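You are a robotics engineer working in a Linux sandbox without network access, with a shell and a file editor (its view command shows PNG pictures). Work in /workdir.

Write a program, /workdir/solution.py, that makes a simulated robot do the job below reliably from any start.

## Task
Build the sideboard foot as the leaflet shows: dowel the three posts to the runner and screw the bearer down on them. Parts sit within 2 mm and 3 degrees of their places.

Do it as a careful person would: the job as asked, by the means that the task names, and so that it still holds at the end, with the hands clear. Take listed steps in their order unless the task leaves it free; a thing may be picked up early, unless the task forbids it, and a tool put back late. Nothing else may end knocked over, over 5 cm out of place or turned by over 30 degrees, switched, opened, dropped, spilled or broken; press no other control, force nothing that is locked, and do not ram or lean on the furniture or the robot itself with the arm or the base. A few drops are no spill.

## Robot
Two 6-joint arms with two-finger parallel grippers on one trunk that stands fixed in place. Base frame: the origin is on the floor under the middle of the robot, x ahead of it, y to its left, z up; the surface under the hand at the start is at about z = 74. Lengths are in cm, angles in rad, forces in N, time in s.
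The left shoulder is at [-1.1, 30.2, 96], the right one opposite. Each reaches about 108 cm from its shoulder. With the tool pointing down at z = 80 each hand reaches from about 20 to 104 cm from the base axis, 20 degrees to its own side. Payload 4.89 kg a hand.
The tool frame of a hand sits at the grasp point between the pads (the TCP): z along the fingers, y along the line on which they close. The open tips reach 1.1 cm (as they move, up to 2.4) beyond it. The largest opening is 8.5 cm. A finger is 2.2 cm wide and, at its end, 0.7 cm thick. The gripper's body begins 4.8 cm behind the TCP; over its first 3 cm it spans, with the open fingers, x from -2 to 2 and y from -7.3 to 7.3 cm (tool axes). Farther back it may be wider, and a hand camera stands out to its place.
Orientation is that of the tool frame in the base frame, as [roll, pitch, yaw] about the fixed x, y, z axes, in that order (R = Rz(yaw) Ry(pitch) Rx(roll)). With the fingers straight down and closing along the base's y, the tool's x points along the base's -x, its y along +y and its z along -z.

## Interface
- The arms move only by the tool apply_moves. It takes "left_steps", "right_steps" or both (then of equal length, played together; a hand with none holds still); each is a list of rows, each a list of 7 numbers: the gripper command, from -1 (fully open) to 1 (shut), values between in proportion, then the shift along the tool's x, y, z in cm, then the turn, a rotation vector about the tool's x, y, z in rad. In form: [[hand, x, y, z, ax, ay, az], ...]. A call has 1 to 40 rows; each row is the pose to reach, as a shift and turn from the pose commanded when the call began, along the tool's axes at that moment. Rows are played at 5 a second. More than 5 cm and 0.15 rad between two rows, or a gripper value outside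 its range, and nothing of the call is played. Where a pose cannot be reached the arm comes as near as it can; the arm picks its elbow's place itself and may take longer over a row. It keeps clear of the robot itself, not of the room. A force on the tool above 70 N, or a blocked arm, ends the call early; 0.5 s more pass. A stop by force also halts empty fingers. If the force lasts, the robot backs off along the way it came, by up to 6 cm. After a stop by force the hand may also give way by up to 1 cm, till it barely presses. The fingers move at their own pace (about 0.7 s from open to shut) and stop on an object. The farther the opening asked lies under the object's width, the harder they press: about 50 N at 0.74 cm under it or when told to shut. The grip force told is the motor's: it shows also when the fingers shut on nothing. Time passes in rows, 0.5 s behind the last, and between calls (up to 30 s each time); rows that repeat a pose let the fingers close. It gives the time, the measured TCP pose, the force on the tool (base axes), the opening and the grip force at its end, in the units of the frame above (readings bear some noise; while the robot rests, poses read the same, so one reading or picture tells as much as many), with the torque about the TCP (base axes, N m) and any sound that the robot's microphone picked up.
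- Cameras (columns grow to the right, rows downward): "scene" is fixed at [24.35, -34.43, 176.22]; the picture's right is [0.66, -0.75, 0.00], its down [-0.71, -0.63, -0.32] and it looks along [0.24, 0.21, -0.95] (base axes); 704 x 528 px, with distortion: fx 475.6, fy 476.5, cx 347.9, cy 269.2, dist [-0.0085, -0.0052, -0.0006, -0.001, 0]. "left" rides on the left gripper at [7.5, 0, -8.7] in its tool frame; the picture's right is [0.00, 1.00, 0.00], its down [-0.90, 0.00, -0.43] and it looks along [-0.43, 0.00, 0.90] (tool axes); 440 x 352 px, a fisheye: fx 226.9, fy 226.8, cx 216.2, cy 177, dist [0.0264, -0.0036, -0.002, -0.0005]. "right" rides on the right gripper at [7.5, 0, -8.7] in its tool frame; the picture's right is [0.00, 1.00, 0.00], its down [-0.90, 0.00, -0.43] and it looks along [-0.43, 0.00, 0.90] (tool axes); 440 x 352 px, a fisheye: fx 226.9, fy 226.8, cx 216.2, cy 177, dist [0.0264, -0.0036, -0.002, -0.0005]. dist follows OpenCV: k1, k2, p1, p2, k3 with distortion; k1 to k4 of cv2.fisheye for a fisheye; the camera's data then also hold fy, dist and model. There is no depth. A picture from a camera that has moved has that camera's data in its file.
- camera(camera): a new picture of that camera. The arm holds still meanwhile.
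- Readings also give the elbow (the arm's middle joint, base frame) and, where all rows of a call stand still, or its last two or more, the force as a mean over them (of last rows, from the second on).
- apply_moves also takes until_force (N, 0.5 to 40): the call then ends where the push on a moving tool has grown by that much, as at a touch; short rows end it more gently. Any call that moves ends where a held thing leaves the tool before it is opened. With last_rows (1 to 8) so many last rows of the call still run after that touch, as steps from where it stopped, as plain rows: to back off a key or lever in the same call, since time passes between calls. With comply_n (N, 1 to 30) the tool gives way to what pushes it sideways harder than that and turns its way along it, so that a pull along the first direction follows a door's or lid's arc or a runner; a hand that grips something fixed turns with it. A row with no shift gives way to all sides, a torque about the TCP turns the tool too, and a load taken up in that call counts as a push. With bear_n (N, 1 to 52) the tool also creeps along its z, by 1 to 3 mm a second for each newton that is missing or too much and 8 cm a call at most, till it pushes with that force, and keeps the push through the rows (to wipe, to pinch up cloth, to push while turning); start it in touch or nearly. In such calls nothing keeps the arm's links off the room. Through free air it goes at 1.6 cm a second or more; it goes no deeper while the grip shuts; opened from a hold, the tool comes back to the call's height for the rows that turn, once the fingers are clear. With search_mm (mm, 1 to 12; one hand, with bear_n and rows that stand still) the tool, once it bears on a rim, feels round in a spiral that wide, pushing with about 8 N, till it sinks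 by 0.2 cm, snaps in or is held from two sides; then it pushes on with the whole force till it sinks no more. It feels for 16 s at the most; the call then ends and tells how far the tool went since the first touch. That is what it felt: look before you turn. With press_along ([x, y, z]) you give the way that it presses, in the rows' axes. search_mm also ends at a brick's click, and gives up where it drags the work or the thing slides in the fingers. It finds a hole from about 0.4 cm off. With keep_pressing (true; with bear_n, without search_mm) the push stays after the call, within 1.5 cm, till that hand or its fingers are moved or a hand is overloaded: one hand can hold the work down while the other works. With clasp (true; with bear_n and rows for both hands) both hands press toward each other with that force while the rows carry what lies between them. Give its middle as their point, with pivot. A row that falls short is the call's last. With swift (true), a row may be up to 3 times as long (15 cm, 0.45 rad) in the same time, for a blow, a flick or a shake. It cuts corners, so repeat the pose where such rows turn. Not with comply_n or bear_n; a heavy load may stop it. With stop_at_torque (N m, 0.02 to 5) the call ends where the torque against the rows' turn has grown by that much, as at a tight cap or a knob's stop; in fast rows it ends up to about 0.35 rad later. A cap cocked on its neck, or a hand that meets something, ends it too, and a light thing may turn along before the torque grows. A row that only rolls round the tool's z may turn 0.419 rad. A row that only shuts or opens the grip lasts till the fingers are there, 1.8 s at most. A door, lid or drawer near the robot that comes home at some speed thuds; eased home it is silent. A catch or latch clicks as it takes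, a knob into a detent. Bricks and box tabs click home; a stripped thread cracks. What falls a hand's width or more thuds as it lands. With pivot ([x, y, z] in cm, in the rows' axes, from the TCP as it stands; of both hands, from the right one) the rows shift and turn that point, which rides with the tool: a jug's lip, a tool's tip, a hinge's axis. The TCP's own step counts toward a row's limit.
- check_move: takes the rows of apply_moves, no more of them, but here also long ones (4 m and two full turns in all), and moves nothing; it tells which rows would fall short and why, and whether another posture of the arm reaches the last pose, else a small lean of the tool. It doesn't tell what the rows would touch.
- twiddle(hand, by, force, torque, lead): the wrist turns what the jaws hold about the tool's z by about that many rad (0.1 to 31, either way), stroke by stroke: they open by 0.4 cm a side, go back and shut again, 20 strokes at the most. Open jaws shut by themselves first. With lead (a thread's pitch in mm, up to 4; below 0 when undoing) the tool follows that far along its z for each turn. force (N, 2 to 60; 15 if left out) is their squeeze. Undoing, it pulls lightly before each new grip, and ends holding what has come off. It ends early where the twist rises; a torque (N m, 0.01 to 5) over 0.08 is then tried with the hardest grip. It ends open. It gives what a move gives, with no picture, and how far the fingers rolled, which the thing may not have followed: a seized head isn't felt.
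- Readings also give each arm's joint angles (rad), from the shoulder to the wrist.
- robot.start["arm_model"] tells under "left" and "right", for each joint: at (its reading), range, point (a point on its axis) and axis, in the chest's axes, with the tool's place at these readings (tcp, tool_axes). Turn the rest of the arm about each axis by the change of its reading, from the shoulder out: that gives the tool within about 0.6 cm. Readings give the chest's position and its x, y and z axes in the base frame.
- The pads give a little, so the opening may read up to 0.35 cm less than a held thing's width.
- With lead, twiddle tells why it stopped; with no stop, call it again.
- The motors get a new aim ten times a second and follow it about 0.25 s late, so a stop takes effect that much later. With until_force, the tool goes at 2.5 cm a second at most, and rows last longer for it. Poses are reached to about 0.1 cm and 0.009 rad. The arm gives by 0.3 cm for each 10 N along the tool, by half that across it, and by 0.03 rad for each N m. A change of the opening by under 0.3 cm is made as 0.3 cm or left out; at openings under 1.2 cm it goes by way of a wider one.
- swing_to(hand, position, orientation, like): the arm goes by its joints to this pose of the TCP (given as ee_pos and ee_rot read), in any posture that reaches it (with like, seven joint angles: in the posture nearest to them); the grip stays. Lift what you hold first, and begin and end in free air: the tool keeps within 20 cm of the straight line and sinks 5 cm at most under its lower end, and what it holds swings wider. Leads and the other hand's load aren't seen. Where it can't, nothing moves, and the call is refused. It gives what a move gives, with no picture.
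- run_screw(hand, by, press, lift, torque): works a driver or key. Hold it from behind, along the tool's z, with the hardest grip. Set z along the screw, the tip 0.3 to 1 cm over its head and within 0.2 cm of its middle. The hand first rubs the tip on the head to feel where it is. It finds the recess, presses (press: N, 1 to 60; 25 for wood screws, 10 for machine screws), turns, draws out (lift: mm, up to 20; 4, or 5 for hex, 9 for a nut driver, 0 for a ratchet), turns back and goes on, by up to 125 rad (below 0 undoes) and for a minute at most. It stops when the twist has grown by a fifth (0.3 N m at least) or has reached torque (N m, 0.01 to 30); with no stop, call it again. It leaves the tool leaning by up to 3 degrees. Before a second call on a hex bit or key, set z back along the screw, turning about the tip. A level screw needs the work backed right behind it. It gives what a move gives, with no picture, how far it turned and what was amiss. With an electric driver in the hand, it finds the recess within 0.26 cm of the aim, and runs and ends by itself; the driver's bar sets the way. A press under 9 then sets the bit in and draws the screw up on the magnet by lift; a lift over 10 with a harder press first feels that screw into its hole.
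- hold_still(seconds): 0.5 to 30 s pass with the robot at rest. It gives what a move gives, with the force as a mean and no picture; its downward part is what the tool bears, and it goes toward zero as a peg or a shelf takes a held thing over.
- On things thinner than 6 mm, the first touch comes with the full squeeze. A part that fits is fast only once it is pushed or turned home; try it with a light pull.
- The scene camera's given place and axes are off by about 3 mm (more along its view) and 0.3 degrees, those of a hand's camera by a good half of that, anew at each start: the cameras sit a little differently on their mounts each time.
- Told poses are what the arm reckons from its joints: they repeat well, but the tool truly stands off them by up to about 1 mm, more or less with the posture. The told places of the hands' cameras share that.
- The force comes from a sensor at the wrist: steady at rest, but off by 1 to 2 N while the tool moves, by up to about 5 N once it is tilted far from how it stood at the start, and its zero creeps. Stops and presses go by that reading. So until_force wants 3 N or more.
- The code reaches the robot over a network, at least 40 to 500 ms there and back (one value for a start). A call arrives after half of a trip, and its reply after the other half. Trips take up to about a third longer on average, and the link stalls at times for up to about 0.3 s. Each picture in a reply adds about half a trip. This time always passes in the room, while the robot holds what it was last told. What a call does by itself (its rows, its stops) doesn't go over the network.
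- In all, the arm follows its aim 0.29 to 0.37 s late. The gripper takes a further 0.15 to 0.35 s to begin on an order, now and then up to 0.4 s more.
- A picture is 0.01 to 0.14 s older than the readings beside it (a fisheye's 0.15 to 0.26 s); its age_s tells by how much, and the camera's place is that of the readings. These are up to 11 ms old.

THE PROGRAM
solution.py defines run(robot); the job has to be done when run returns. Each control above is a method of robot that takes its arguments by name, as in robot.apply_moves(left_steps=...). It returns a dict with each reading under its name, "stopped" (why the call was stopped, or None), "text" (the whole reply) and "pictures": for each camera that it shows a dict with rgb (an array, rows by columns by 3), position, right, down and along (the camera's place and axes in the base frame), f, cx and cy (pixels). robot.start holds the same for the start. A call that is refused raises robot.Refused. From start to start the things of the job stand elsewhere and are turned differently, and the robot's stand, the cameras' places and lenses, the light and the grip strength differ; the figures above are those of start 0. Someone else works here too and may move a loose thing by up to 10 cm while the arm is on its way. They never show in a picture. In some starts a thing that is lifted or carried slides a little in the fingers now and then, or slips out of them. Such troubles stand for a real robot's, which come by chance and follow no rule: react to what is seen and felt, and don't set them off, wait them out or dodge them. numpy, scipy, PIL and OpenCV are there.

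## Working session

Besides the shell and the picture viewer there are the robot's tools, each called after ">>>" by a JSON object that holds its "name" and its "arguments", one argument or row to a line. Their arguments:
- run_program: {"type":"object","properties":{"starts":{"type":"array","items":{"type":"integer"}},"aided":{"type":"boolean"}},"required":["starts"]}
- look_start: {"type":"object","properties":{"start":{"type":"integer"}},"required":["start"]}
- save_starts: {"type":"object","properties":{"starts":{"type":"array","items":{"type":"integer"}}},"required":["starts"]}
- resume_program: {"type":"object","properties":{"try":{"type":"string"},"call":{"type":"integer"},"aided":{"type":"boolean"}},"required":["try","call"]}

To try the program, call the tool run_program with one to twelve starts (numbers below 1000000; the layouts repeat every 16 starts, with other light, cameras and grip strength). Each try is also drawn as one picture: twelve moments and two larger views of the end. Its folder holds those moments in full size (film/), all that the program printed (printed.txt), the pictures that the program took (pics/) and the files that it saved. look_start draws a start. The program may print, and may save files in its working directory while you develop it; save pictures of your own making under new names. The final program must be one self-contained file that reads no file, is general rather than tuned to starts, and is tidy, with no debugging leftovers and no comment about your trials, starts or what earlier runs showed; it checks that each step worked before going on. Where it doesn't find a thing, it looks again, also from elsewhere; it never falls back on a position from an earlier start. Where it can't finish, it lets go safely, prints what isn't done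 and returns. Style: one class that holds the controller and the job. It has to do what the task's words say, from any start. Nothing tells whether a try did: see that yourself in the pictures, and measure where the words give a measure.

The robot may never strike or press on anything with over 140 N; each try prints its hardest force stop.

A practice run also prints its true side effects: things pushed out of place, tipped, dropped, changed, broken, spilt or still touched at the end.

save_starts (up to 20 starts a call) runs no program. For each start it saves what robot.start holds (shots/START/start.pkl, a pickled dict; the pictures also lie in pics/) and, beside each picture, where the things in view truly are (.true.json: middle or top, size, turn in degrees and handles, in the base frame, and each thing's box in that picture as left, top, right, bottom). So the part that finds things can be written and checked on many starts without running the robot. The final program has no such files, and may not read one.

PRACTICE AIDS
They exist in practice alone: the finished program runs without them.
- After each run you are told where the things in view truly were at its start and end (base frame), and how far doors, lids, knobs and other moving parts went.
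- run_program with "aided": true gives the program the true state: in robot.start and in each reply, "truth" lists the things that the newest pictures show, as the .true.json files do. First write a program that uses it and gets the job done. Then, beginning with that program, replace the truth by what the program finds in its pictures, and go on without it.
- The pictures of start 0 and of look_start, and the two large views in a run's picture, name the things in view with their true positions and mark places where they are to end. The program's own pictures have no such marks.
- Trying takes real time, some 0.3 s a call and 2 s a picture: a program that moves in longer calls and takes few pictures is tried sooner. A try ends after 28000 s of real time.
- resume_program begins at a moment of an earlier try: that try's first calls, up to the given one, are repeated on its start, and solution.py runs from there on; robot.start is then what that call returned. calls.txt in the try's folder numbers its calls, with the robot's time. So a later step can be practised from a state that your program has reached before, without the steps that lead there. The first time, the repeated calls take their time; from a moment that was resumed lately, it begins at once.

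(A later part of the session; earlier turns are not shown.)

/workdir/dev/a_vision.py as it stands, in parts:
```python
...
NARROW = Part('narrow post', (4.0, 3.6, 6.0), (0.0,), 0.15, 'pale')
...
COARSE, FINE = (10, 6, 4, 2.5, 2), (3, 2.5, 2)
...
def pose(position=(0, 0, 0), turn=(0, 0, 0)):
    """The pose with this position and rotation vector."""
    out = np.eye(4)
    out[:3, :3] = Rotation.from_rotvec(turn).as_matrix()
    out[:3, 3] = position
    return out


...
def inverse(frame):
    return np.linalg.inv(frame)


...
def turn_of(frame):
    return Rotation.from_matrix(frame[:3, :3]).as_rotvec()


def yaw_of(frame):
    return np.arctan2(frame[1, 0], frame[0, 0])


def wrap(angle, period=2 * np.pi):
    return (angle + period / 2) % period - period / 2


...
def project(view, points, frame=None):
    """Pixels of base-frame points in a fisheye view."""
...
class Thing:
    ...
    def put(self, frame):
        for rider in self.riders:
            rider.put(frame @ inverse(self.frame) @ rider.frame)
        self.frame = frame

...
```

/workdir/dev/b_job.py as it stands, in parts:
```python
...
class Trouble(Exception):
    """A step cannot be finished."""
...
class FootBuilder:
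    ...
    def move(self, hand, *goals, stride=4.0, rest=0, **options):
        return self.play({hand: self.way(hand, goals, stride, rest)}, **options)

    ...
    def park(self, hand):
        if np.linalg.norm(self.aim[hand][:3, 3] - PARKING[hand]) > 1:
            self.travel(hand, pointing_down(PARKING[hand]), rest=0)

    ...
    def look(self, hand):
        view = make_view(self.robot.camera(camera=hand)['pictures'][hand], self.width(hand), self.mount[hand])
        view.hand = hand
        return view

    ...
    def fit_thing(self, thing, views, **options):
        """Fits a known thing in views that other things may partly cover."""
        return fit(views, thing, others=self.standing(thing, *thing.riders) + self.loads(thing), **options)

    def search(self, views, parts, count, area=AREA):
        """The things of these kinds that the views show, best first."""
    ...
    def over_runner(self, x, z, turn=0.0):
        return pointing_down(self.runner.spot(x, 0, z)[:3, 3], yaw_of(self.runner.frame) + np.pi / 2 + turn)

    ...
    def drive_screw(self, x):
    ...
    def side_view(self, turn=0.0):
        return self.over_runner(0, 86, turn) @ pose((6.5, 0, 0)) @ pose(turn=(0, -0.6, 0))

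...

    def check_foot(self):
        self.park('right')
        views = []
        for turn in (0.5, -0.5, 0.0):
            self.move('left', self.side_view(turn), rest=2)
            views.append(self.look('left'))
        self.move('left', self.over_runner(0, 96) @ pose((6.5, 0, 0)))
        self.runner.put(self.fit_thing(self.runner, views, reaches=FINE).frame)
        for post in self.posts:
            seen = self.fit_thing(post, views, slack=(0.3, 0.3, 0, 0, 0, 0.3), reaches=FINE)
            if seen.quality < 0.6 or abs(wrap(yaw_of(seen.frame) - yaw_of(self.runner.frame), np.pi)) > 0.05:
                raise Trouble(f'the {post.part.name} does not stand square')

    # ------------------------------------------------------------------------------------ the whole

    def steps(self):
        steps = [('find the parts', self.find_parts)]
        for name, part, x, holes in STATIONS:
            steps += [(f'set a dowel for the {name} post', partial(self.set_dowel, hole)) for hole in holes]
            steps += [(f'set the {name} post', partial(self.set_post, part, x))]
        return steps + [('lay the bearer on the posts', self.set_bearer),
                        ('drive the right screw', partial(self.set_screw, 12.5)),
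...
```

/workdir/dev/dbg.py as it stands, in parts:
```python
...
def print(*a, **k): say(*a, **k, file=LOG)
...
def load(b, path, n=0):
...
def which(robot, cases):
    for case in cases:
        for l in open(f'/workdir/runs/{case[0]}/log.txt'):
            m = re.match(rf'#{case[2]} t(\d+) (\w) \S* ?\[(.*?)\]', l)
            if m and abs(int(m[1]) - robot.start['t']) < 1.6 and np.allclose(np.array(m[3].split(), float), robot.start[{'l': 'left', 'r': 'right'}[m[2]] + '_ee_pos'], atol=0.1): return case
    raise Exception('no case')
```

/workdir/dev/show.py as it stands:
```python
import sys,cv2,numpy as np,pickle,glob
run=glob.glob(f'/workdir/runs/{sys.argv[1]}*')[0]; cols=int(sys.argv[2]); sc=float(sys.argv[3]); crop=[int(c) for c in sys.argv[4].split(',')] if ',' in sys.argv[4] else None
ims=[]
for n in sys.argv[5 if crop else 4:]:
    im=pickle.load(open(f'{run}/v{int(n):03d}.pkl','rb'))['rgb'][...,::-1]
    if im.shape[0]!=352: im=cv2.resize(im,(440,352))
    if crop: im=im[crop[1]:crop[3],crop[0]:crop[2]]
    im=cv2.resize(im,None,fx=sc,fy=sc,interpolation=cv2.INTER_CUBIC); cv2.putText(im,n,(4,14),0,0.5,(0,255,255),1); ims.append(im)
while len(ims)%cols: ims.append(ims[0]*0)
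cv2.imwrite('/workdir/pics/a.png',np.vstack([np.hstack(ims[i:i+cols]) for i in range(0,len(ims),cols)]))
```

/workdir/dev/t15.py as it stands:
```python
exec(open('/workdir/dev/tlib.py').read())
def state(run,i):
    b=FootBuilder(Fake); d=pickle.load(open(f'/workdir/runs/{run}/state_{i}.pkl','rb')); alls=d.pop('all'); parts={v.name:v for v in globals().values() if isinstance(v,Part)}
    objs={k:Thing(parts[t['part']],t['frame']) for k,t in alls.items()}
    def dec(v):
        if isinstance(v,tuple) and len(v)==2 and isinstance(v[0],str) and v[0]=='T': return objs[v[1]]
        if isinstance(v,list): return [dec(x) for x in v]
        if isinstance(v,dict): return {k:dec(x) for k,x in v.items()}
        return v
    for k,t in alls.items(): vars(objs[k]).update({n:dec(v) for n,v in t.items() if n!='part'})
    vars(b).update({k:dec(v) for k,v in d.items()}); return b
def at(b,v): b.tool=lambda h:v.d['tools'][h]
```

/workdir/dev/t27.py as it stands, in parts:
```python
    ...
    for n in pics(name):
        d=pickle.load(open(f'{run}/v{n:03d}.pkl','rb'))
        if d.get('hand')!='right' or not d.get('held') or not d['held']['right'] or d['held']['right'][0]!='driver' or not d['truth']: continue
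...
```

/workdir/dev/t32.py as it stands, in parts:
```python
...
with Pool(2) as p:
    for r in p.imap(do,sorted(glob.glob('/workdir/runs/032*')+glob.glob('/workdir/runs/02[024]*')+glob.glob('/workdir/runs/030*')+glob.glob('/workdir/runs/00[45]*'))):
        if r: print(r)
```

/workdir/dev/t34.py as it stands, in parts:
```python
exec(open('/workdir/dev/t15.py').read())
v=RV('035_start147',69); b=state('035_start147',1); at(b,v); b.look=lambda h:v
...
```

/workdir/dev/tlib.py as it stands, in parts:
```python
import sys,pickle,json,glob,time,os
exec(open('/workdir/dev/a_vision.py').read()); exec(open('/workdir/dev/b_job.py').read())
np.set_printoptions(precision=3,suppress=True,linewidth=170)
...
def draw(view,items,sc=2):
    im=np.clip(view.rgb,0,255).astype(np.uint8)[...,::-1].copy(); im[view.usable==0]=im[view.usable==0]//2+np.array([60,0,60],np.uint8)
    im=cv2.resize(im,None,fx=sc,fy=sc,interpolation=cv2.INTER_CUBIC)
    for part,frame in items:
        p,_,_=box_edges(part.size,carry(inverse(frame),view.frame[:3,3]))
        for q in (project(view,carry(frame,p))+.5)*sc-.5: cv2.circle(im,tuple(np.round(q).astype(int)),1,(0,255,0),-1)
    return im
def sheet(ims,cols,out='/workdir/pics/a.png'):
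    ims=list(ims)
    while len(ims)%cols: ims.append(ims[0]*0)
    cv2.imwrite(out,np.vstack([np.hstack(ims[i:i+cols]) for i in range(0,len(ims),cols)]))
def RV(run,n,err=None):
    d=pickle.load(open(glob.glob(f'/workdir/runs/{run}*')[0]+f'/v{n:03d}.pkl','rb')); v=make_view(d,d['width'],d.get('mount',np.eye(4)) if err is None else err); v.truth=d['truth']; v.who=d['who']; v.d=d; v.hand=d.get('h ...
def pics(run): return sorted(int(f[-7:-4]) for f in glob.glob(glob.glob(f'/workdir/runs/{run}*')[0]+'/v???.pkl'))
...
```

```bash
cd /workdir; cat > dev/t35.py <<'E'
exec(open('/workdir/dev/t15.py').read())
import re
from multiprocessing import Pool
def do(run):
    name=os.path.basename(run); out=name
    P=pics(name); W={n:pickle.load(open(f'{run}/v{n:03d}.pkl','rb'))['who'] for n in P}
    try: b=state(name,9)
    except: return out
    b.held={'left':None,'right':None}
    n=[n for n in P if W[n].startswith('watch<set_bearer')][0]
    v=RV(name,n); at(b,v)
    b.runner.put(b.fit_thing(b.runner,[v],reaches=FINE).frame)
    post=[p for p in b.posts if p.part is NARROW][0]
    s=b.fit_thing(post,[v],slack=(0.3,0.3,0,0,0,0.3),reaches=FINE)
    out+=f' before {np.degrees(wrap(yaw_of(s.frame)-yaw_of(b.runner.frame),np.pi)):.1f} q{s.quality:.2f}'
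    log=open(run+'/log.txt').read()
    m=re.search(r'STEP 14.*?fit narrow post (q\S+) .*?\] \[(.*?)\]',log,re.S)
    if m: out+=f' after {m[2].split()[-1]} {m[1]}'
    g=re.findall(r'l jaws<set_middle_screw\S* \[(.*?)\] F \[(.*?)\] w (\S+) g (\d+)',log)
    r=re.findall(r'run_driver<drive_screw<set_middle\S* \[.*?\] rot \[(.*?)\]',log)
    return out+f' {g[:1]} {r}'
with Pool(2) as p:
    for r in p.imap(do,sorted(glob.glob('/workdir/runs/036*')+glob.glob('/workdir/runs/032*'))): print(r)
E
python3 dev/t35.py; python3 dev/show.py 036_start151 2 2 0,0,440,352 343 368
```

```text
032_start138 before -0.1 q0.86 after -0.3 q0.97 [('45.72 -1.28 79.39', '-1.5  0.   2.5', '4.05', '53')] [' 179.69   -0.63 -178.49']
032_start139 before 1.8 q0.85 [] []
032_start140
032_start141 before 3.6 q0.83 after -1.7 q0.96 [(' 52.58 -15.04  79.35', ' 1.2  2.7 -0.6', '4.06', '40')] [' 179.69   -1.32 -178.32']
032_start142 before 0.0 q0.87 after -1. q0.96 [('42.84 -7.61 79.4 ', '-2.3  2.5 -0.5', '4.01', '43')] [' 179.41    0.63 -178.49']
032_start143 before -0.5 q0.99 after -0.8 q0.97 [('48.83 -6.55 79.32', '-0.1 -1.3  0.8', '4.0', '48')] [' 179.81   -0.11 -178.55']
032_start144 before -2.3 q0.87 after -2.1 q0.88 [('52.04 -9.93 79.36', '-1.2  0.2  0. ', '3.99', '48')] [' 179.23    0.   -178.89']
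032_start145 before 0.4 q0.98 after -1.4 q0.89 [('50.5  -8.79 79.33', ' 0.3 -0.2 -1.2', '4.0', '45')] [' 179.69    1.09 -178.6 ']
032_start146 before 0.7 q0.87 [] []
032_start147 before 0.4 q0.86 after -1.2 q0.99 [('40.46 -3.58 79.3 ', '-1.4 -1.8 -1.2', '4.0', '54')] [' 179.92    0.11 -178.43']
032_start148 before 0.1 q0.87 [] []
032_start149 before -0.4 q0.94 after -0.6 q0.97 [('47.85 -5.84 79.37', '-2.8  1.7  4.4', '4.02', '54')] [' 180.04   -1.89 -178.49']
036_start150 before -0.3 q0.95 after -1.3 q0.98 [('47.46 -1.37 79.36', '1.6 0.5 0.2', '4.01', '50')] [' 179.01    1.89 -178.95']
036_start151 before -0.1 q0.80 after -3.2 q0.84 [('45.3  -8.46 79.36', '-2.6 -3.7 -3.3', '4.0', '57')] ['-179.98   -1.15 -178.09']
036_start152 before 2.3 q0.83 after 0.2 q0.90 [('45.87 -4.8  79.41', '-1.1  0.3  0.6', '4.04', '44')] ['-179.41   -1.89 -178.55']
036_start153 before -0.1 q0.83 after -0.6 q0.97 [('41.01 -5.51 79.37', ' 0.  -1.5  3.3', '4.0', '49')] ['-179.52    1.2  -178.32']
036_start154 before -0.7 q0.84 after -0.2 q0.98 [('46.03 -1.2  79.35', '-1.4  0.3  0.5', '4.0', '51')] [' 179.75    2.92 -178.49']
036_start155 before 1.0 q0.92 after -0.4 q0.98 [('41.54 -7.02 79.35', ' 2.4 -1.2 -0.6', '3.99', '45')] ['-179.81    0.92 -178.32']
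036_start156 before -1.0 q0.92 after -1. q0.93 [(' 53.94 -17.35  79.41', '2.6 1.  3.2', '4.0', '42')] [' 179.52    1.89 -178.72']
036_start157 before 2.2 q0.91 after -0.4 q0.91 [(' 52.45 -14.59  79.38', ' 0.7 -1.9 -0.2', '4.0', '45')] ['-179.69    2.64 -178.32']
036_start158 before 2.4 q0.87 after -0.5 q0.98 [('42.76 -7.27 79.33', '2.8 1.5 1.4', '4.04', '41')] ['-179.92    1.2  -178.72']
036_start160 before -0.0 q0.87 after -1. q0.95 [('51.84 -9.65 79.4 ', '0.2 1.  0. ', '4.0', '48')] [' 179.92   -0.23 -178.89']
036_start161 before -1.3 q0.86 after -1.4 q0.99 [('50.15 -8.39 79.34', ' 0.6 -3.3  0.9', '4.0', '47')] [' 179.58    1.6  -178.72']
```

View /workdir/pics/a.png

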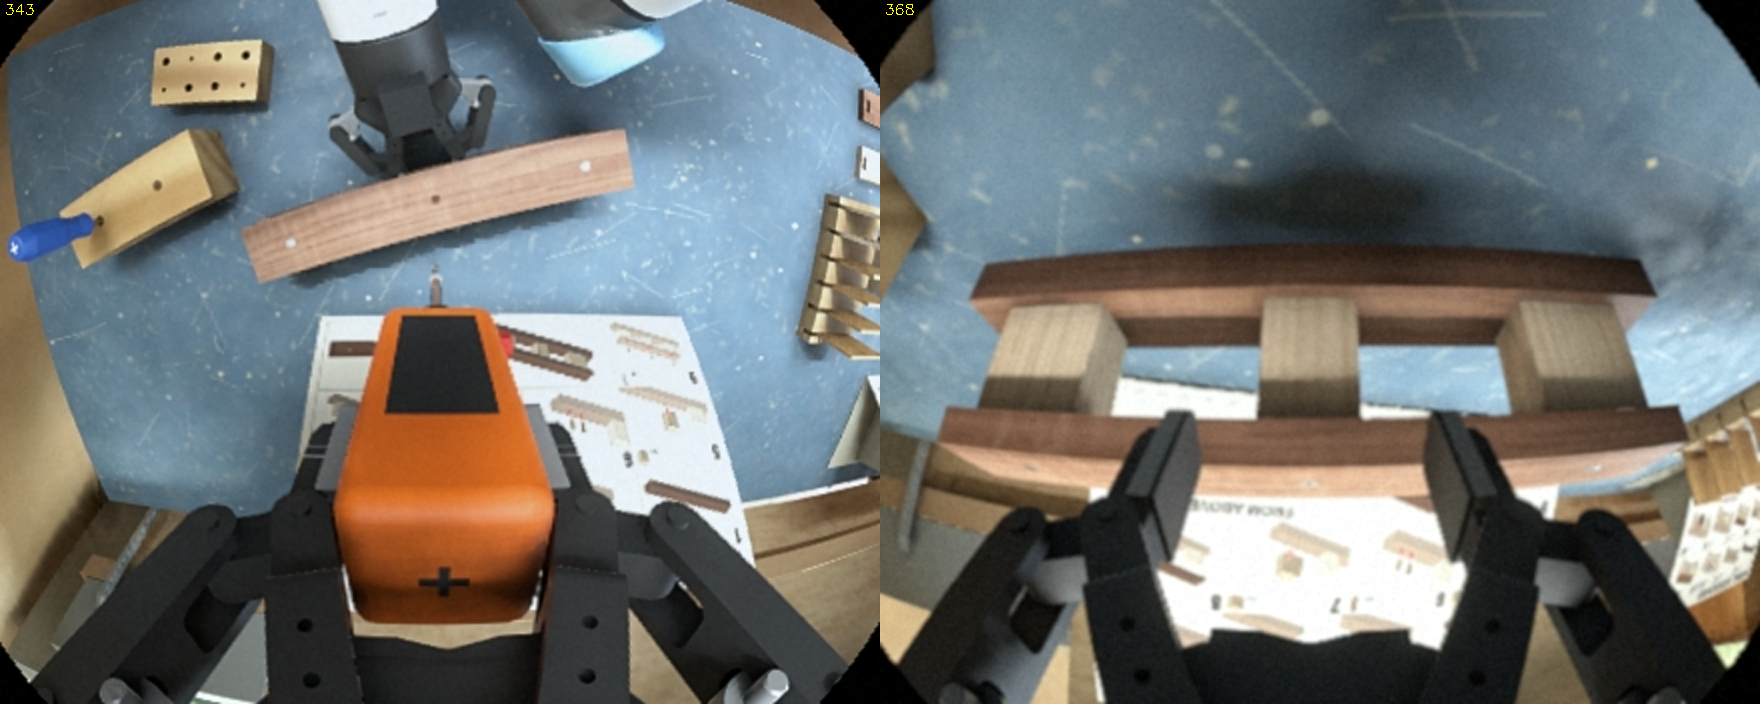

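```bash
cd /workdir; cat > dev/t36.py <<'E'
exec(open('/workdir/dev/t15.py').read())
name=sys.argv[1]
run='/workdir/runs/'+name
P=pics(name); W={n:pickle.load(open(f'{run}/v{n:03d}.pkl','rb'))['who'] for n in P}
L=[n for n in P if W[n].startswith('check_foot')]
b=state(name,14); vs=[RV(name,n) for n in L]; at(b,vs[0])
b.runner.put(b.fit_thing(b.runner,vs,reaches=FINE).frame)
post=[p for p in b.posts if p.part is NARROW][0]
ims=[]
for V_ in [vs]+[[v] for v in vs]:
    s=b.fit_thing(post,V_,slack=(0.3,0.3,0,0,0,0.3),reaches=FINE)
    d=inverse(post.frame)@s.frame; print(len(V_),round(s.quality,2),d[:3,3],np.degrees(turn_of(d)))
    if len(V_)>1: best_=s.frame
for v in vs:
    c=project(v,post.frame[:3,3]).astype(int); sc=5
    im=draw(v,[(NARROW,best_)],sc); x,y=c*sc
    im=np.clip(im*1.5,0,255).astype(np.uint8)
    ims.append(im[y-260:y+200,x-260:x+260])
sheet(ims,3)
E
python3 dev/t36.py 036_start151
```

```text
3 0.84 [0.071 0.005 0.   ] [ 0.     0.    -3.201]
1 0.97 [-0.096  0.087  0.   ] [ 0.     0.    -1.134]
1 0.97 [0.139 0.066 0.   ] [ 0.   0.  -0.6]
1 1.0 [0.007 0.112 0.   ] [ 0.     0.    -0.344]
```

View /workdir/pics/a.png

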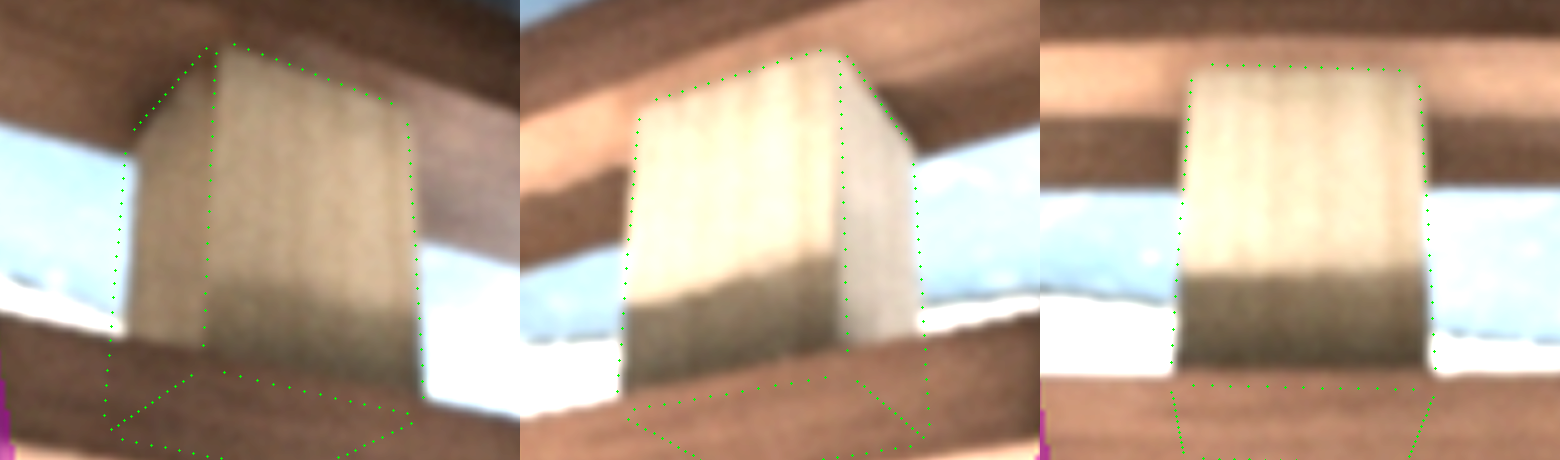

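```bash
cd /workdir; python3 - <<'E'
p='dev/b_job.py'; s=open(p).read()
old=s[s.index("    def check_foot(self):"):s.index("    # ------------------------------------------------------------------------------------ the whole")]
new='''    def post_turns(self, view):
        """How far a view shows each post turned against the runner."""
        self.runner.put(self.fit_thing(self.runner, [view], reaches=FINE).frame)
        fits = [self.fit_thing(post, [view], slack=(0.3, 0.3, 0, 0, 0, 0.3), reaches=FINE) for post in self.posts]
        return [wrap(yaw_of(seen.frame) - yaw_of(self.runner.frame), np.pi) if seen.quality > 0.6 else np.inf for seen in fits]

    def check_foot(self):
        self.park('right')
        turns = []
        for turn in (0.5, -0.5, 0.0):
            self.move('left', self.side_view(turn), rest=2)
            turns.append(self.post_turns(self.look('left')))
        self.move('left', self.over_runner(0, 96) @ pose((6.5, 0, 0)))
        if np.abs(np.median(turns, axis=0)).max() > np.radians(3):
            raise Trouble('a post does not stand square')

'''
s=s.replace(old,new)
open(p,'w').write(s)
E
cat > dev/t37.py <<'E'
exec(open('/workdir/dev/t15.py').read())
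from multiprocessing import Pool
np.set_printoptions(precision=1)
def do(run):
    name=os.path.basename(run); out=name
    P=pics(name); W={n:pickle.load(open(f'{run}/v{n:03d}.pkl','rb'))['who'] for n in P}
    L=[n for n in P if W[n].startswith('check_foot')]
    if not L: return out
    b=state(name,14); T=[]
    for n in L:
        v=RV(name,n); at(b,v); T.append(b.post_turns(v))
    T=np.degrees(T); k=[p.part is NARROW for p in b.posts].index(True)
    return out+f' narrow {T[:,k]} wide {np.delete(T,k,1).T.ravel()}'
with Pool(2) as p:
    for r in p.imap(do,sorted(sum((glob.glob(f'/workdir/runs/{a}*') for a in sys.argv[1:]),[]))): print(r)
E
python3 dev/t37.py 032 036
```

```text
032_start138 narrow [-0.3  0.2 -0.2] wide [-0.4 -0.2 -0.1 -0.4 -0.1  0.3]
032_start139
032_start140
032_start141 narrow [-0.9 -0.8  1.4] wide [-0.1  0.1  0.1  0.5  0.3  0. ]
032_start142 narrow [-0.7  0.2 -1.2] wide [-0.5 -0.4 -0.1 -0.1  0.3 -0.2]
032_start143 narrow [-0.9 -0.3 -0.9] wide [-0.5  0.   0.1 -0.6 -0.3  0. ]
032_start144 narrow [-0.9 -0.7 -1. ] wide [ 0.2  0.4  0.2 -0.1  0.   0.6]
032_start145 narrow [-1.2 -0.3  0.2] wide [-0.9 -0.4  0.  -0.7  0.1  0. ]
032_start146
032_start147 narrow [-1.3 -0.9 -0.9] wide [-0.1  0.1  0.1 -0.2 -0.3  0.2]
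032_start148
032_start149 narrow [-0.2 -0.6  0.2] wide [-0.3  0.1  0.1 -0.2 -0.1 -0.1]
036_start150 narrow [-1.1 -0.5 -0.8] wide [-0.6 -0.1  0.2  0.4  0.   0.1]
036_start151 narrow [-1.2 -0.5 -0.3] wide [ 0.3  0.1 -0.9 -1.2  0.1  0.5]
036_start152 narrow [-0.8 -0.3  1.5] wide [-0.5 -0.1  0.6  0.4  0.  -0.2]
036_start153 narrow [-0.  -0.3 -0.5] wide [ 0.2  0.1  0.  -0.2 -0.2  0.3]
036_start154 narrow [-0.4 -0.   1.1] wide [-0.1 -0.   0.4  0.2  0.1 -0. ]
036_start155 narrow [-0.6 -0.  -1.2] wide [-0.6 -0.3 -0.2 -0.1  0.   0.1]
036_start156 narrow [ 0.   0.3 -1. ] wide [-0.2 -0.3  0.3  0.3 -0.1 -0. ]
036_start157 narrow [-1. -1. -1.] wide [ 0.2 -0.4 -0.4 -0.2 -0.3  0.2]
036_start158 narrow [-0.6  0.6  0.1] wide [-0.2 -0.3 -0.1  0.2  0.3  0.3]
036_start160 narrow [-0.3 -0.3  0.1] wide [-0.5 -0.3  0.1  0.1 -0.4 -0.4]
036_start161 narrow [-1.1 -1.7 -0.3] wide [-0.3 -0.4 -0.4  0.3 -0.1  0.1]
```

```bash
cd /workdir; cat > dev/t38.py <<'E'
exec(open('/workdir/dev/tlib.py').read())
import re
for run in sorted(sum((glob.glob(f'/workdir/runs/{a}*') for a in sys.argv[1:]),[])):
    name=os.path.basename(run); seen={}
    for n in pics(name):
        d=pickle.load(open(f'{run}/v{n:03d}.pkl','rb'))
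        for t in d['truth'] or []:
            if t['name']=='wood screw' and 79<t['centre'][2]<86: seen[round(t['centre'][1]/6)]=t['centre'][2]
    log=open(run+'/log.txt').read()
    print(name,seen,'picks',len(re.findall('run_driver<take_screw',log)),'drives',len(re.findall('run_driver<drive_screw',log)),'regrips',len(re.findall('jaws<close_on<take_driver',log))-1,'bearer',len(re.findall('jaws<close_on<take_bearer',log)),
      'again',len(re.findall('pic . look_around<find_again',log))//4, 'tip err',np.max(np.abs([np.array(a.split(),float)-np.array(b.split(),float) for a,b in re.findall(r'pic r watch<drive_screw.*?TIP true \[(.*?)\] model \[(.*?)\]',log)] or [[0,0,0]]),axis=0))
E
python3 dev/t38.py 036; sed -n '/^STEP 3/,/^STEP 4/p;/slipped/,/^STEP/p' runs/036_start156/log.txt | grep -v "pic l\|look_around\|travel<inspect" | cut -c1-170 | head -70
```

```text
036_start150 {-5: 84.1, -2: 82.2, -6: 85.6, 2: 82.2} picks 5 drives 3 regrips 0 bearer 1 again 0 tip err [0.14 0.15 0.26]
036_start151 {-4: 83.7, -3: 82.2, -5: 85.2, 1: 82.2} picks 3 drives 3 regrips 0 bearer 2 again 1 tip err [0.21 0.08 0.02]
036_start152 {-5: 83.7, -3: 82.2, -6: 85.3, 1: 82.2, -7: 83.7, -1: 82.2} picks 3 drives 3 regrips 0 bearer 1 again 0 tip err [0.14 0.05 0.18]
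036_start153 {-4: 83.7, -3: 82.2, -5: 85.1, 1: 82.2, -6: 83.7, -1: 82.2} picks 3 drives 3 regrips 0 bearer 2 again 0 tip err [0.09 0.05 0.14]
036_start154 {-4: 85.3, -2: 82.2, 2: 82.2, -5: 83.7, 0: 82.2} picks 3 drives 3 regrips 0 bearer 1 again 0 tip err [0.17 0.11 0.23]
036_start155 {-5: 83.9, -3: 82.2, -6: 85.6, 1: 82.2, -7: 84.0, -1: 82.2} picks 3 drives 3 regrips 0 bearer 1 again 1 tip err [0.05 0.07 0.29]
036_start156 {-7: 83.8, -5: 82.2, -8: 84.8, -1: 82.2, -9: 82.6} picks 3 drives 3 regrips 0 bearer 3 again 0 tip err [0.1  0.08 0.15]
036_start157 {-6: 84.0, -4: 82.2, -7: 85.4, 0: 82.2, -8: 83.8, -2: 82.2} picks 3 drives 3 regrips 0 bearer 1 again 0 tip err [0.17 0.12 0.12]
036_start158 {-6: 83.8, -3: 82.2, -7: 84.0, 1: 82.2, -1: 82.2} picks 3 drives 3 regrips 0 bearer 1 again 0 tip err [0.07 0.04 0.26]
036_start160 {-6: 83.7, -4: 82.2, -7: 85.2, 0: 82.2, -8: 83.8, 1: 82.2} picks 3 drives 3 regrips 0 bearer 1 again 0 tip err [0.2  0.05 0.1 ]
036_start161 {-5: 84.0, -3: 82.2, -6: 85.4, 1: 82.2, -7: 83.7, -1: 82.2} picks 3 drives 3 regrips 0 bearer 1 again 0 tip err [0.21 0.12 0.11]
STEP 3 set the left post
#87 t200 r travel<park<hand_for<take_post<set_post [ 52.16 -52.1  109.98] F [0.1 0.6 0.5] w 0.0 g 30 
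#89 t206 l travel<watch<take_post<set_post [62.24 11.71 85.68] F [0.3 0.  0.3] w 7.64 g 0 
   fit wide post q1.00 n[54 68] m1 d [0.02 0.01 0.  ] [0.  0.  0.3] err [-0.06  0.01  0.  ] fit_thing<best<watch<take_post
   fit wide post q1.00 n[54 68] m1 d [0.02 0.01 0.  ] [0.  0.  0.3] err [-0.06  0.01  0.  ] fit_thing<best<watch<take_post
#91 t208 l travel<close_on<take_post<set_post [62.29 11.69 83.25] F [ 0.5 -0.2  0. ] w 7.64 g 0 
#92 t212 l lower<close_on<take_post<set_post [62.25 11.66 77.69] F [0.7 0.2 0. ] w 7.64 g 0 
#93 t215 l jaws<close_on<take_post<set_post<persist [62.24 11.66 77.68] F [0.6 0.1 0. ] w 5.6 g 42 
#94 t217 l take_post<set_post<persist [62.24 11.66 80.67] F [ 0.4 -0.3 -1. ] w 5.6 g 42 
#95 t219 l travel<watch<insert_post<set_post [62.13  0.53 86.98] F [ 0.6 -0.1 -0.2] w 0.0 g 15 stopped in row 6 (left hand): the held thing left the tool; the commanded p
      | heard: thud
#96 t222 l jaws<check_loads<travel [62.14  0.54 86.97] F [ 0.7  0.2 -0.2] w 8.48 g 0 
The wide post has slipped out of the fingers.
The wide post has slipped out of the fingers.
STATE fall96 call 96
STATE fall96 call 96
   tumbled wide post q0.89 at [62.21  7.77 76.98] up [-0.   -0.01 -1.  ] z [ 0.01  0.   -1.  ] err [-0.09  0.07 -0.02] ([6.0, 5.6, 3.6], 90)
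   tumbled wide post q0.89 at [62.21  7.77 76.98] up [-0.   -0.01 -1.  ] z [ 0.01  0.   -1.  ] err [-0.09  0.07 -0.02] ([6.0, 5.6, 3.6], 90)
   tumbled wide post q0.98 at [62.26  7.77 76.96] up [ 0.   -0.01 -1.  ] z [ 0.01 -0.   -1.  ] err [-0.04  0.07 -0.04] ([6.0, 5.6, 3.6], 90)
   tumbled wide post q0.98 at [62.26  7.77 76.96] up [ 0.   -0.01 -1.  ] z [ 0.01 -0.   -1.  ] err [-0.04  0.07 -0.04] ([6.0, 5.6, 3.6], 90)
   foot 0.03
   foot 0.03
STATE 3_110 call 110
STATE 3_110 call 110
STEP 3 set the left post
STEP 3 set the left post
#112 t258 l travel<watch<take_post<set_post [62.23  7.79 85.7 ] F [ 0.7 -0.3  0.2] w 7.6 g 0 
   fit wide post q1.00 n[54 68] m1 d [0.02 0.03 0.  ] [0.  0.  0.5] err [-0.07  0.09  0.  ] fit_thing<best<watch<take_post
   fit wide post q1.00 n[54 68] m1 d [0.02 0.03 0.  ] [0.  0.  0.5] err [-0.07  0.09  0.  ] fit_thing<best<watch<take_post
#114 t260 l travel<close_on<take_post<set_post [62.24  7.78 83.2 ] F [ 0.6 -0.1  0.3] w 7.6 g 0 
#115 t264 l lower<close_on<take_post<set_post [62.23  7.79 77.73] F [ 0.3 -0.3  0.1] w 7.6 g 0 
#116 t266 l jaws<close_on<take_post<set_post<persist [62.22  7.79 77.73] F [ 0.2 -0.4  0.3] w 5.6 g 42 
#117 t268 l take_post<set_post<persist [62.2   7.81 80.72] F [ 0.6 -0.2 -1. ] w 5.6 g 42 
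#118 t271 l travel<watch<insert_post<set_post [62.03 -5.88 86.97] F [ 0.6  0.  -1.1] w 5.6 g 42 
   fit runner q0.90 n[72 32] m2 d [-0.01  0.1   0.  ] [ 0.  0. -0.] err [0.03 0.02 0.  ] fit_thing<best<watch<insert_po
   fit runner q0.90 n[72 32] m2 d [-0.01  0.1   0.  ] [ 0.  0. -0.] err [0.03 0.02 0.  ] fit_thing<best<watch<insert_po
   fit wide post q1.00 n[46 18] m1 d [ 0.01 -0.09 -0.09] [-0.8 -0.   0. ] err [ 0.02  0.01 -0.02] measure_load<insert_post<set_p
#121 t275 l insert_post<set_post<persist<persist [58.08 -5.28 82.08] F [ 0.6 -0.2 -0.5] w 5.6 g 42 
#122 t279 l lower<insert_post<set_post<persist [58.14 -5.29 81.13] F [-4.   3.6 19.8] w 5.6 g 42 
   fit wide post q0.89 n[46 18] m1 d [0.01 0.03 0.  ] [-0.1 -0.   0. ] err [-0.    0.02 -0.06] measure_load<insert_post<set_p
#124 t282 l jaws<let_go<insert_post<set_post<persist [58.13 -5.28 81.13] F [ 0.8 -0.2  0.2] w 7.64 g 0 
#125 t284 l rise<insert_post<set_post<persist [58.15 -5.3  87.01] F [ 0.7 -0.1 -0.6] w 7.64 g 0 
#126 t287 l jaws<press<set_post<persist [58.16 -5.3  87.02] F [ 0.7  0.  -0.4] w 0.0 g 34 
#127 t290 l lower<press<set_post [58.19 -5.25 85.79] F [ 0.5 -0.3  0.8] w 0.0 g 32 TOUCH
#128 t292 l press<set_post [58.16 -5.29 85.35] F [-4.3  4.6 38.9] w 0.0 g 32 
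#129 t294 l press<set_post [58.2  -5.28 85.1 ] F [-8.1  9.  52.1] w 0.0 g 32 
#130 t296 l press<set_post [58.19 -5.3  84.96] F [-8.9  7.6 59.1] w 0.0 g 32 
#131 t298 l press<set_post [58.19 -5.3  84.96] F [-9.3  8.6 63.2] w 0.0 g 32 
#132 t300 l rise<press<set_post [58.1  -5.23 88.68] F [ 0.4  0.1 -0.3] w 0.0 g 34 
STATE 4 call 132
STEP 4 set a dowel for the middle post
```

```bash
cd /workdir; for r in 156 151; do sed -n '/^STEP 9/,/^STEP 10/p' runs/036_start$r/log.txt | grep -v "pic l\|look_around\|travel<\|settle" | uniq | cut -c1-150; done; sed -n '/^STEP 10/,/^STEP 13/p' runs/036_start150/log.txt | grep "run_driver\|watch_slot.*TIP\|STEP\||" | cut -c1-170
```

```text
STEP 9 lay the bearer on the posts
   fit runner q0.87 n[179 233] m0 d [0.09 0.1  0.  ] [0.  0.  0.1] err [-0.05  0.    0.  ] fit_thing<best<watch<set_beare
   fit bearer q1.00 n[56 44] m3 d [-0.41 -0.12  0.  ] [ 0.  0. -0.] err [-0.11  0.04 -0.  ] fit_thing<best<watch<take_bear
#255 t576 l lower<close_on<take_bearer<set_bearer [ 41.27 -10.14  76.21] F [0.7 0.  0.4] w 7.47 g 0 
#259 t583 l jaws<close_on<take_bearer<set_bearer<persist [ 41.3  -10.12  76.2 ] F [0.3 0.  0.3] w 5.01 g 41 
   fit bearer q0.68 n[20  4] m1 d [-0.02 -0.01  0.  ] [ 0.   0.  -0.4] err [-0.02  0.06 -0.  ] fit_thing<take_bearer<set_bear
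#261 t585 l take_bearer<set_bearer<persist [ 41.27 -10.07  77.71] F [ 0.5  0.3 -1.8] w 5.01 g 42 
#263 t590 l lay_bearer<set_bearer<persist<persist [ 55.84 -17.69  87.3 ] F [ 0.4 -0.1 -1.6] w 5.01 g 41 
#264 t592 l lower<lay_bearer<set_bearer<persist [ 55.88 -17.68  85.66] F [ 0.3  0.1 -1.5] w 5.01 g 41 
#269 t602 l lower<lay_bearer<set_bearer<persist [ 55.91 -17.72  84.85] F [ 0.6  0.6 -0.9] w 5.01 g 42 TOUCH
#270 t604 l jaws<let_go<lay_bearer<set_bearer<persist [ 55.9  -17.73  84.82] F [0.4 0.1 0.1] w 7.51 g 0 
#271 t606 l lay_bearer<set_bearer<persist [ 55.9  -17.74  89.79] F [ 0.5  0.2 -0.4] w 7.51 g 0 
   fit bearer q1.00 n[56 44] m3 d [ 0.   -0.09  0.  ] [ 0.   0.  -0.2] err [-0.04  0.02 -0.  ] fit_thing<best<watch<set_beare
   fit bearer q1.00 n[56 44] m3 d [-0. -0.  0.] [ 0.  0. -0.] err [-0.04  0.02 -0.  ] fit_thing<best<watch<take_bear
#277 t622 l lower<close_on<take_bearer<set_bearer [ 55.9  -17.72  84.89] F [ 0.5 -0.2  0.6] w 7.51 g 0 
#278 t625 l jaws<close_on<take_bearer<set_bearer<persist [ 55.92 -17.73  84.94] F [0.5 0.9 0.8] w 5.01 g 41 
   fit bearer q0.75 n[21  4] m1 d [0.04 0.01 0.  ] [0. 0. 0.] err [-0.04 -0.02 -0.  ] fit_thing<take_bearer<set_bear
#280 t628 l take_bearer<set_bearer<persist [ 55.86 -17.65  86.35] F [ 0.2  0.  -2.1] w 5.01 g 41 
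#281 t629 l lay_bearer<set_bearer<persist<persist [ 55.92 -17.76  87.37] F [ 0.2  0.3 -1.9] w 5.01 g 41 
#282 t631 l lower<lay_bearer<set_bearer<persist [ 56.01 -17.7   85.69] F [ 0.8  0.1 -1.2] w 5.01 g 42 
#284 t636 l lower<lay_bearer<set_bearer<persist [ 55.91 -17.73  84.91] F [ 0.6  0.4 -1.4] w 5.01 g 42 TOUCH
#285 t638 l jaws<let_go<lay_bearer<set_bearer<persist [ 55.91 -17.74  84.92] F [0.5 0.3 0.4] w 7.51 g 0 
#286 t640 l lay_bearer<set_bearer<persist [ 55.95 -17.68  89.89] F [ 0.4 -0.1 -0.1] w 7.51 g 0 
   fit bearer q1.00 n[56 44] m3 d [ 0.03 -0.1   0.  ] [0.  0.  0.4] err [-0.05 -0.01 -0.  ] fit_thing<best<watch<set_beare
   fit bearer q1.00 n[56 44] m3 d [-0.03  0.    0.  ] [0. 0. 0.] err [-0.05  0.01 -0.  ] fit_thing<best<watch<take_bear
#292 t657 l lower<close_on<take_bearer<set_bearer [ 55.87 -17.62  84.89] F [ 0.6 -0.2  0.5] w 7.51 g 0 
#296 t664 l jaws<close_on<take_bearer<set_bearer<persist [ 55.84 -17.74  84.9 ] F [ 0.6 -0.1  0.4] w 5.01 g 41 
   fit bearer q0.75 n[21  4] m1 d [ 0.04 -0.08  0.  ] [0. 0. 0.] err [-0.13 -0.01 -0.  ] fit_thing<take_bearer<set_bear
#298 t667 l take_bearer<set_bearer<persist [ 55.85 -17.77  86.38] F [ 0.4 -0.2 -1.8] w 5.01 g 41 
#299 t668 l lay_bearer<set_bearer<persist<persist [ 55.96 -17.66  87.4 ] F [ 0.3 -0.3 -2.1] w 5.01 g 41 
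#300 t670 l lower<lay_bearer<set_bearer<persist [ 55.94 -17.61  85.68] F [ 0.5  0.1 -1. ] w 5.01 g 41 
#302 t675 l lower<lay_bearer<set_bearer<persist [ 55.98 -17.73  84.94] F [ 0.4  0.2 -0.6] w 5.01 g 41 TOUCH
#303 t677 l jaws<let_go<lay_bearer<set_bearer<persist [ 55.97 -17.74  84.92] F [0.4 0.  0.3] w 7.51 g 0 
#304 t679 l lay_bearer<set_bearer<persist [ 55.95 -17.71  89.89] F [ 0.2 -0.1 -0.2] w 7.51 g 0 
   fit bearer q1.00 n[56 44] m3 d [-0.03 -0.01  0.  ] [ 0.   0.  -0.1] err [-0.06  0.03 -0.  ] fit_thing<best<watch<set_beare
   fit bearer q1.00 n[56 44] m3 d [-0.03 -0.01  0.  ] [ 0.   0.  -0.1] err [-0.05  0.03 -0.  ] fit_thing<best<watch<set_beare
STATE 10 call 306
STEP 10 drive the right screw
STEP 9 lay the bearer on the posts
   fit runner q0.86 n[186 231] m0 d [0.03 0.01 0.  ] [0. 0. 0.] err [-0.02  0.06  0.  ] fit_thing<best<watch<set_beare
   fit runner q0.87 n[186 231] m0 d [0.03 0.01 0.  ] [0. 0. 0.] err [-0.02  0.06  0.  ] fit_thing<best<watch<set_beare
   fit bearer q1.00 n[84 56] m3 d [0.04 0.02 0.  ] [0.  0.  0.1] err [-0.04  0.07 -0.  ] fit_thing<best<watch<take_bear
#246 t427 l lower<close_on<take_bearer<set_bearer [33.35 -1.69 76.36] F [-0.8  0.4  0.3] w 7.47 g 0 
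#249 t431 l jaws<close_on<take_bearer<set_bearer<persist [33.41 -1.68 76.35] F [-1.2  1.1  0.1] w 5.0 g 58 
   fit bearer q0.75 n[22  4] m1 d [ 0.   -0.05  0.  ] [ 0.   0.  -0.1] err [ 0.01  0.06 -0.  ] fit_thing<take_bearer<set_bear
#251 t432 l take_bearer<set_bearer<persist [33.43 -1.61 77.86] F [ 0.   0.9 -2. ] w 5.0 g 58 
#253 t435 l lay_bearer<set_bearer<persist<persist [47.27 -8.03 87.38] F [-0.4  0.6 -2. ] w 5.0 g 58 
#254 t437 l lower<lay_bearer<set_bearer<persist [47.25 -8.04 85.73] F [-0.4  0.8 -2. ] w 5.0 g 57 
#255 t440 l lower<lay_bearer<set_bearer<persist [47.23 -8.06 85.01] F [ 0.1  0.3 -1.5] w 5.0 g 58 TOUCH
#256 t442 l jaws<let_go<lay_bearer<set_bearer<persist [47.23 -8.06 85.  ] F [-0.2 -0.1  0.1] w 7.51 g 0 
#257 t443 l lay_bearer<set_bearer<persist [47.24 -8.06 89.98] F [-0.5  0.6 -0.4] w 7.51 g 0 
   fit bearer q1.00 n[56 44] m3 d [-0.02 -0.08  0.  ] [0.  0.  0.2] err [ 0.    0.05 -0.  ] fit_thing<best<watch<set_beare
   fit bearer q1.00 n[56 44] m3 d [-0.  0.  0.] [ 0.  0. -0.] err [ 0.    0.06 -0.  ] fit_thing<best<watch<take_bear
#263 t456 l lower<close_on<take_bearer<set_bearer [47.24 -8.03 84.89] F [-0.5  0.1  0.2] w 7.51 g 0 
#264 t458 l jaws<close_on<take_bearer<set_bearer<persist [47.23 -8.04 84.89] F [-0.3  0.   0. ] w 5.0 g 57 
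   fit bearer q0.75 n[22  4] m1 d [0.02 0.03 0.  ] [ 0.   0.  -0.2] err [ 0.04  0.04 -0.  ] fit_thing<take_bearer<set_bear
#266 t459 l take_bearer<set_bearer<persist [47.23 -8.07 86.37] F [ 0.1 -0.1 -2.3] w 5.0 g 57 
#267 t460 l lay_bearer<set_bearer<persist<persist [47.33 -8.03 87.35] F [-0.2 -0.5 -2.4] w 5.0 g 57 
#268 t462 l lower<lay_bearer<set_bearer<persist [47.3  -8.03 85.66] F [-0.7  0.5 -1.7] w 5.0 g 57 
#269 t465 l lower<lay_bearer<set_bearer<persist [47.32 -8.07 84.92] F [-0.2  0.3 -1.5] w 5.0 g 57 TOUCH
#270 t467 l jaws<let_go<lay_bearer<set_bearer<persist [47.32 -8.08 84.9 ] F [-0.6  0.   0.3] w 7.51 g 0 
#271 t468 l lay_bearer<set_bearer<persist [47.3  -8.05 89.89] F [-0.2  0.3 -0.5] w 7.51 g 0 
   fit bearer q1.00 n[84 56] m3 d [0.09 0.04 0.  ] [0.  0.  0.1] err [ 0.04  0.08 -0.  ] fit_thing<best<watch<set_beare
STATE 10 call 273
STEP 10 drive the right screw
STEP 10 drive the right screw
#261 pic r watch<watch_slot<take_screw<set_screw TIP true [-0.06 -0.02 18.97] model [ 0.    0.   18.98]
#265 t586 r run_driver<take_screw<set_screw<persist<pers [ 38.66 -30.01  98.34] rot [178.2    0.97 114.2 ] F [ 0.1 -0.2 -3.2] w 4.2 g 48 the bit has found no recess
#269 pic r watch<watch_slot<take_screw<set_screw TIP true [ 0.02 -0.1  19.33] model [ 0.05  0.   19.03]
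#275 t695 r run_driver<take_screw<set_screw<persist<pers [ 39.18 -29.91  97.45] rot [179.29   1.2  113.8 ] F [ 0.2  0.1 -2.8] w 4.2 g 49 the bit has found no recess
#279 pic r watch<watch_slot<take_screw<set_screw TIP true [ 0.08 -0.09 19.39] model [ 0.05  0.   19.46]
#284 t742 r run_driver<take_screw<set_screw<persist<pers [ 39.99 -29.83  99.98] rot [ 179.92    0.92 -179.98] F [ 0.2 -0.1 -3.2] w 4.2 g 49 
#288 pic r watch<watch_slot<take_screw<set_screw TIP true [ 0.1  -0.01 19.37] model [ 0.11  0.   19.62]
#293 t789 r run_driver<drive_screw<set_screw<persist<per [ 50.   -13.73 103.64] rot [-179.98    0.52 -178.49] F [ 0.2  0.2 -3.6] w 4.2 g 49 the twist has grown
      | heard: click
STEP 11 drive the left screw
#299 pic r watch<watch_slot<take_screw<set_screw TIP true [-0.02 -0.16 19.37] model [ 0.23  0.   19.6 ]
#303 t833 r run_driver<take_screw<set_screw<persist<pers [ 34.   -33.22  99.92] rot [ 179.64    0.86 -179.92] F [ 0.2  0.6 -3.3] w 4.2 g 48 
#307 pic r watch<watch_slot<take_screw<set_screw TIP true [ 0.1  -0.12 19.33] model [ 0.16  0.   19.55]
#312 t876 r run_driver<drive_screw<set_screw<persist<per [ 48.39  11.21 103.63] rot [-179.81    1.38 -178.32] F [-0.4 -0.1 -3.9] w 4.2 g 49 the twist has grown
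      | heard: click
STEP 12 drive the middle screw
#318 pic r watch<watch_slot<take_screw<set_middle_screw TIP true [ 0.14 -0.01 19.34] model [ 0.25  0.   19.55]
#322 t922 r run_driver<take_screw<set_middle_screw<persi [ 34.73 -37.26  99.94] rot [-179.98    1.32  179.81] F [-0.1  0.4 -3.5] w 4.2 g 48 
#326 pic r watch<watch_slot<take_screw<set_middle_screw TIP true [ 0.01 -0.04 19.36] model [ 0.22  0.   19.57]
#340 t984 r run_driver<drive_screw<set_middle_screw<pers [ 49.21  -1.81 103.68] rot [ 179.01    1.89 -178.95] F [ 0.1  0.5 -2.9] w 4.2 g 48 the twist has grown
      | heard: click
STEP 13 put the driver back
```

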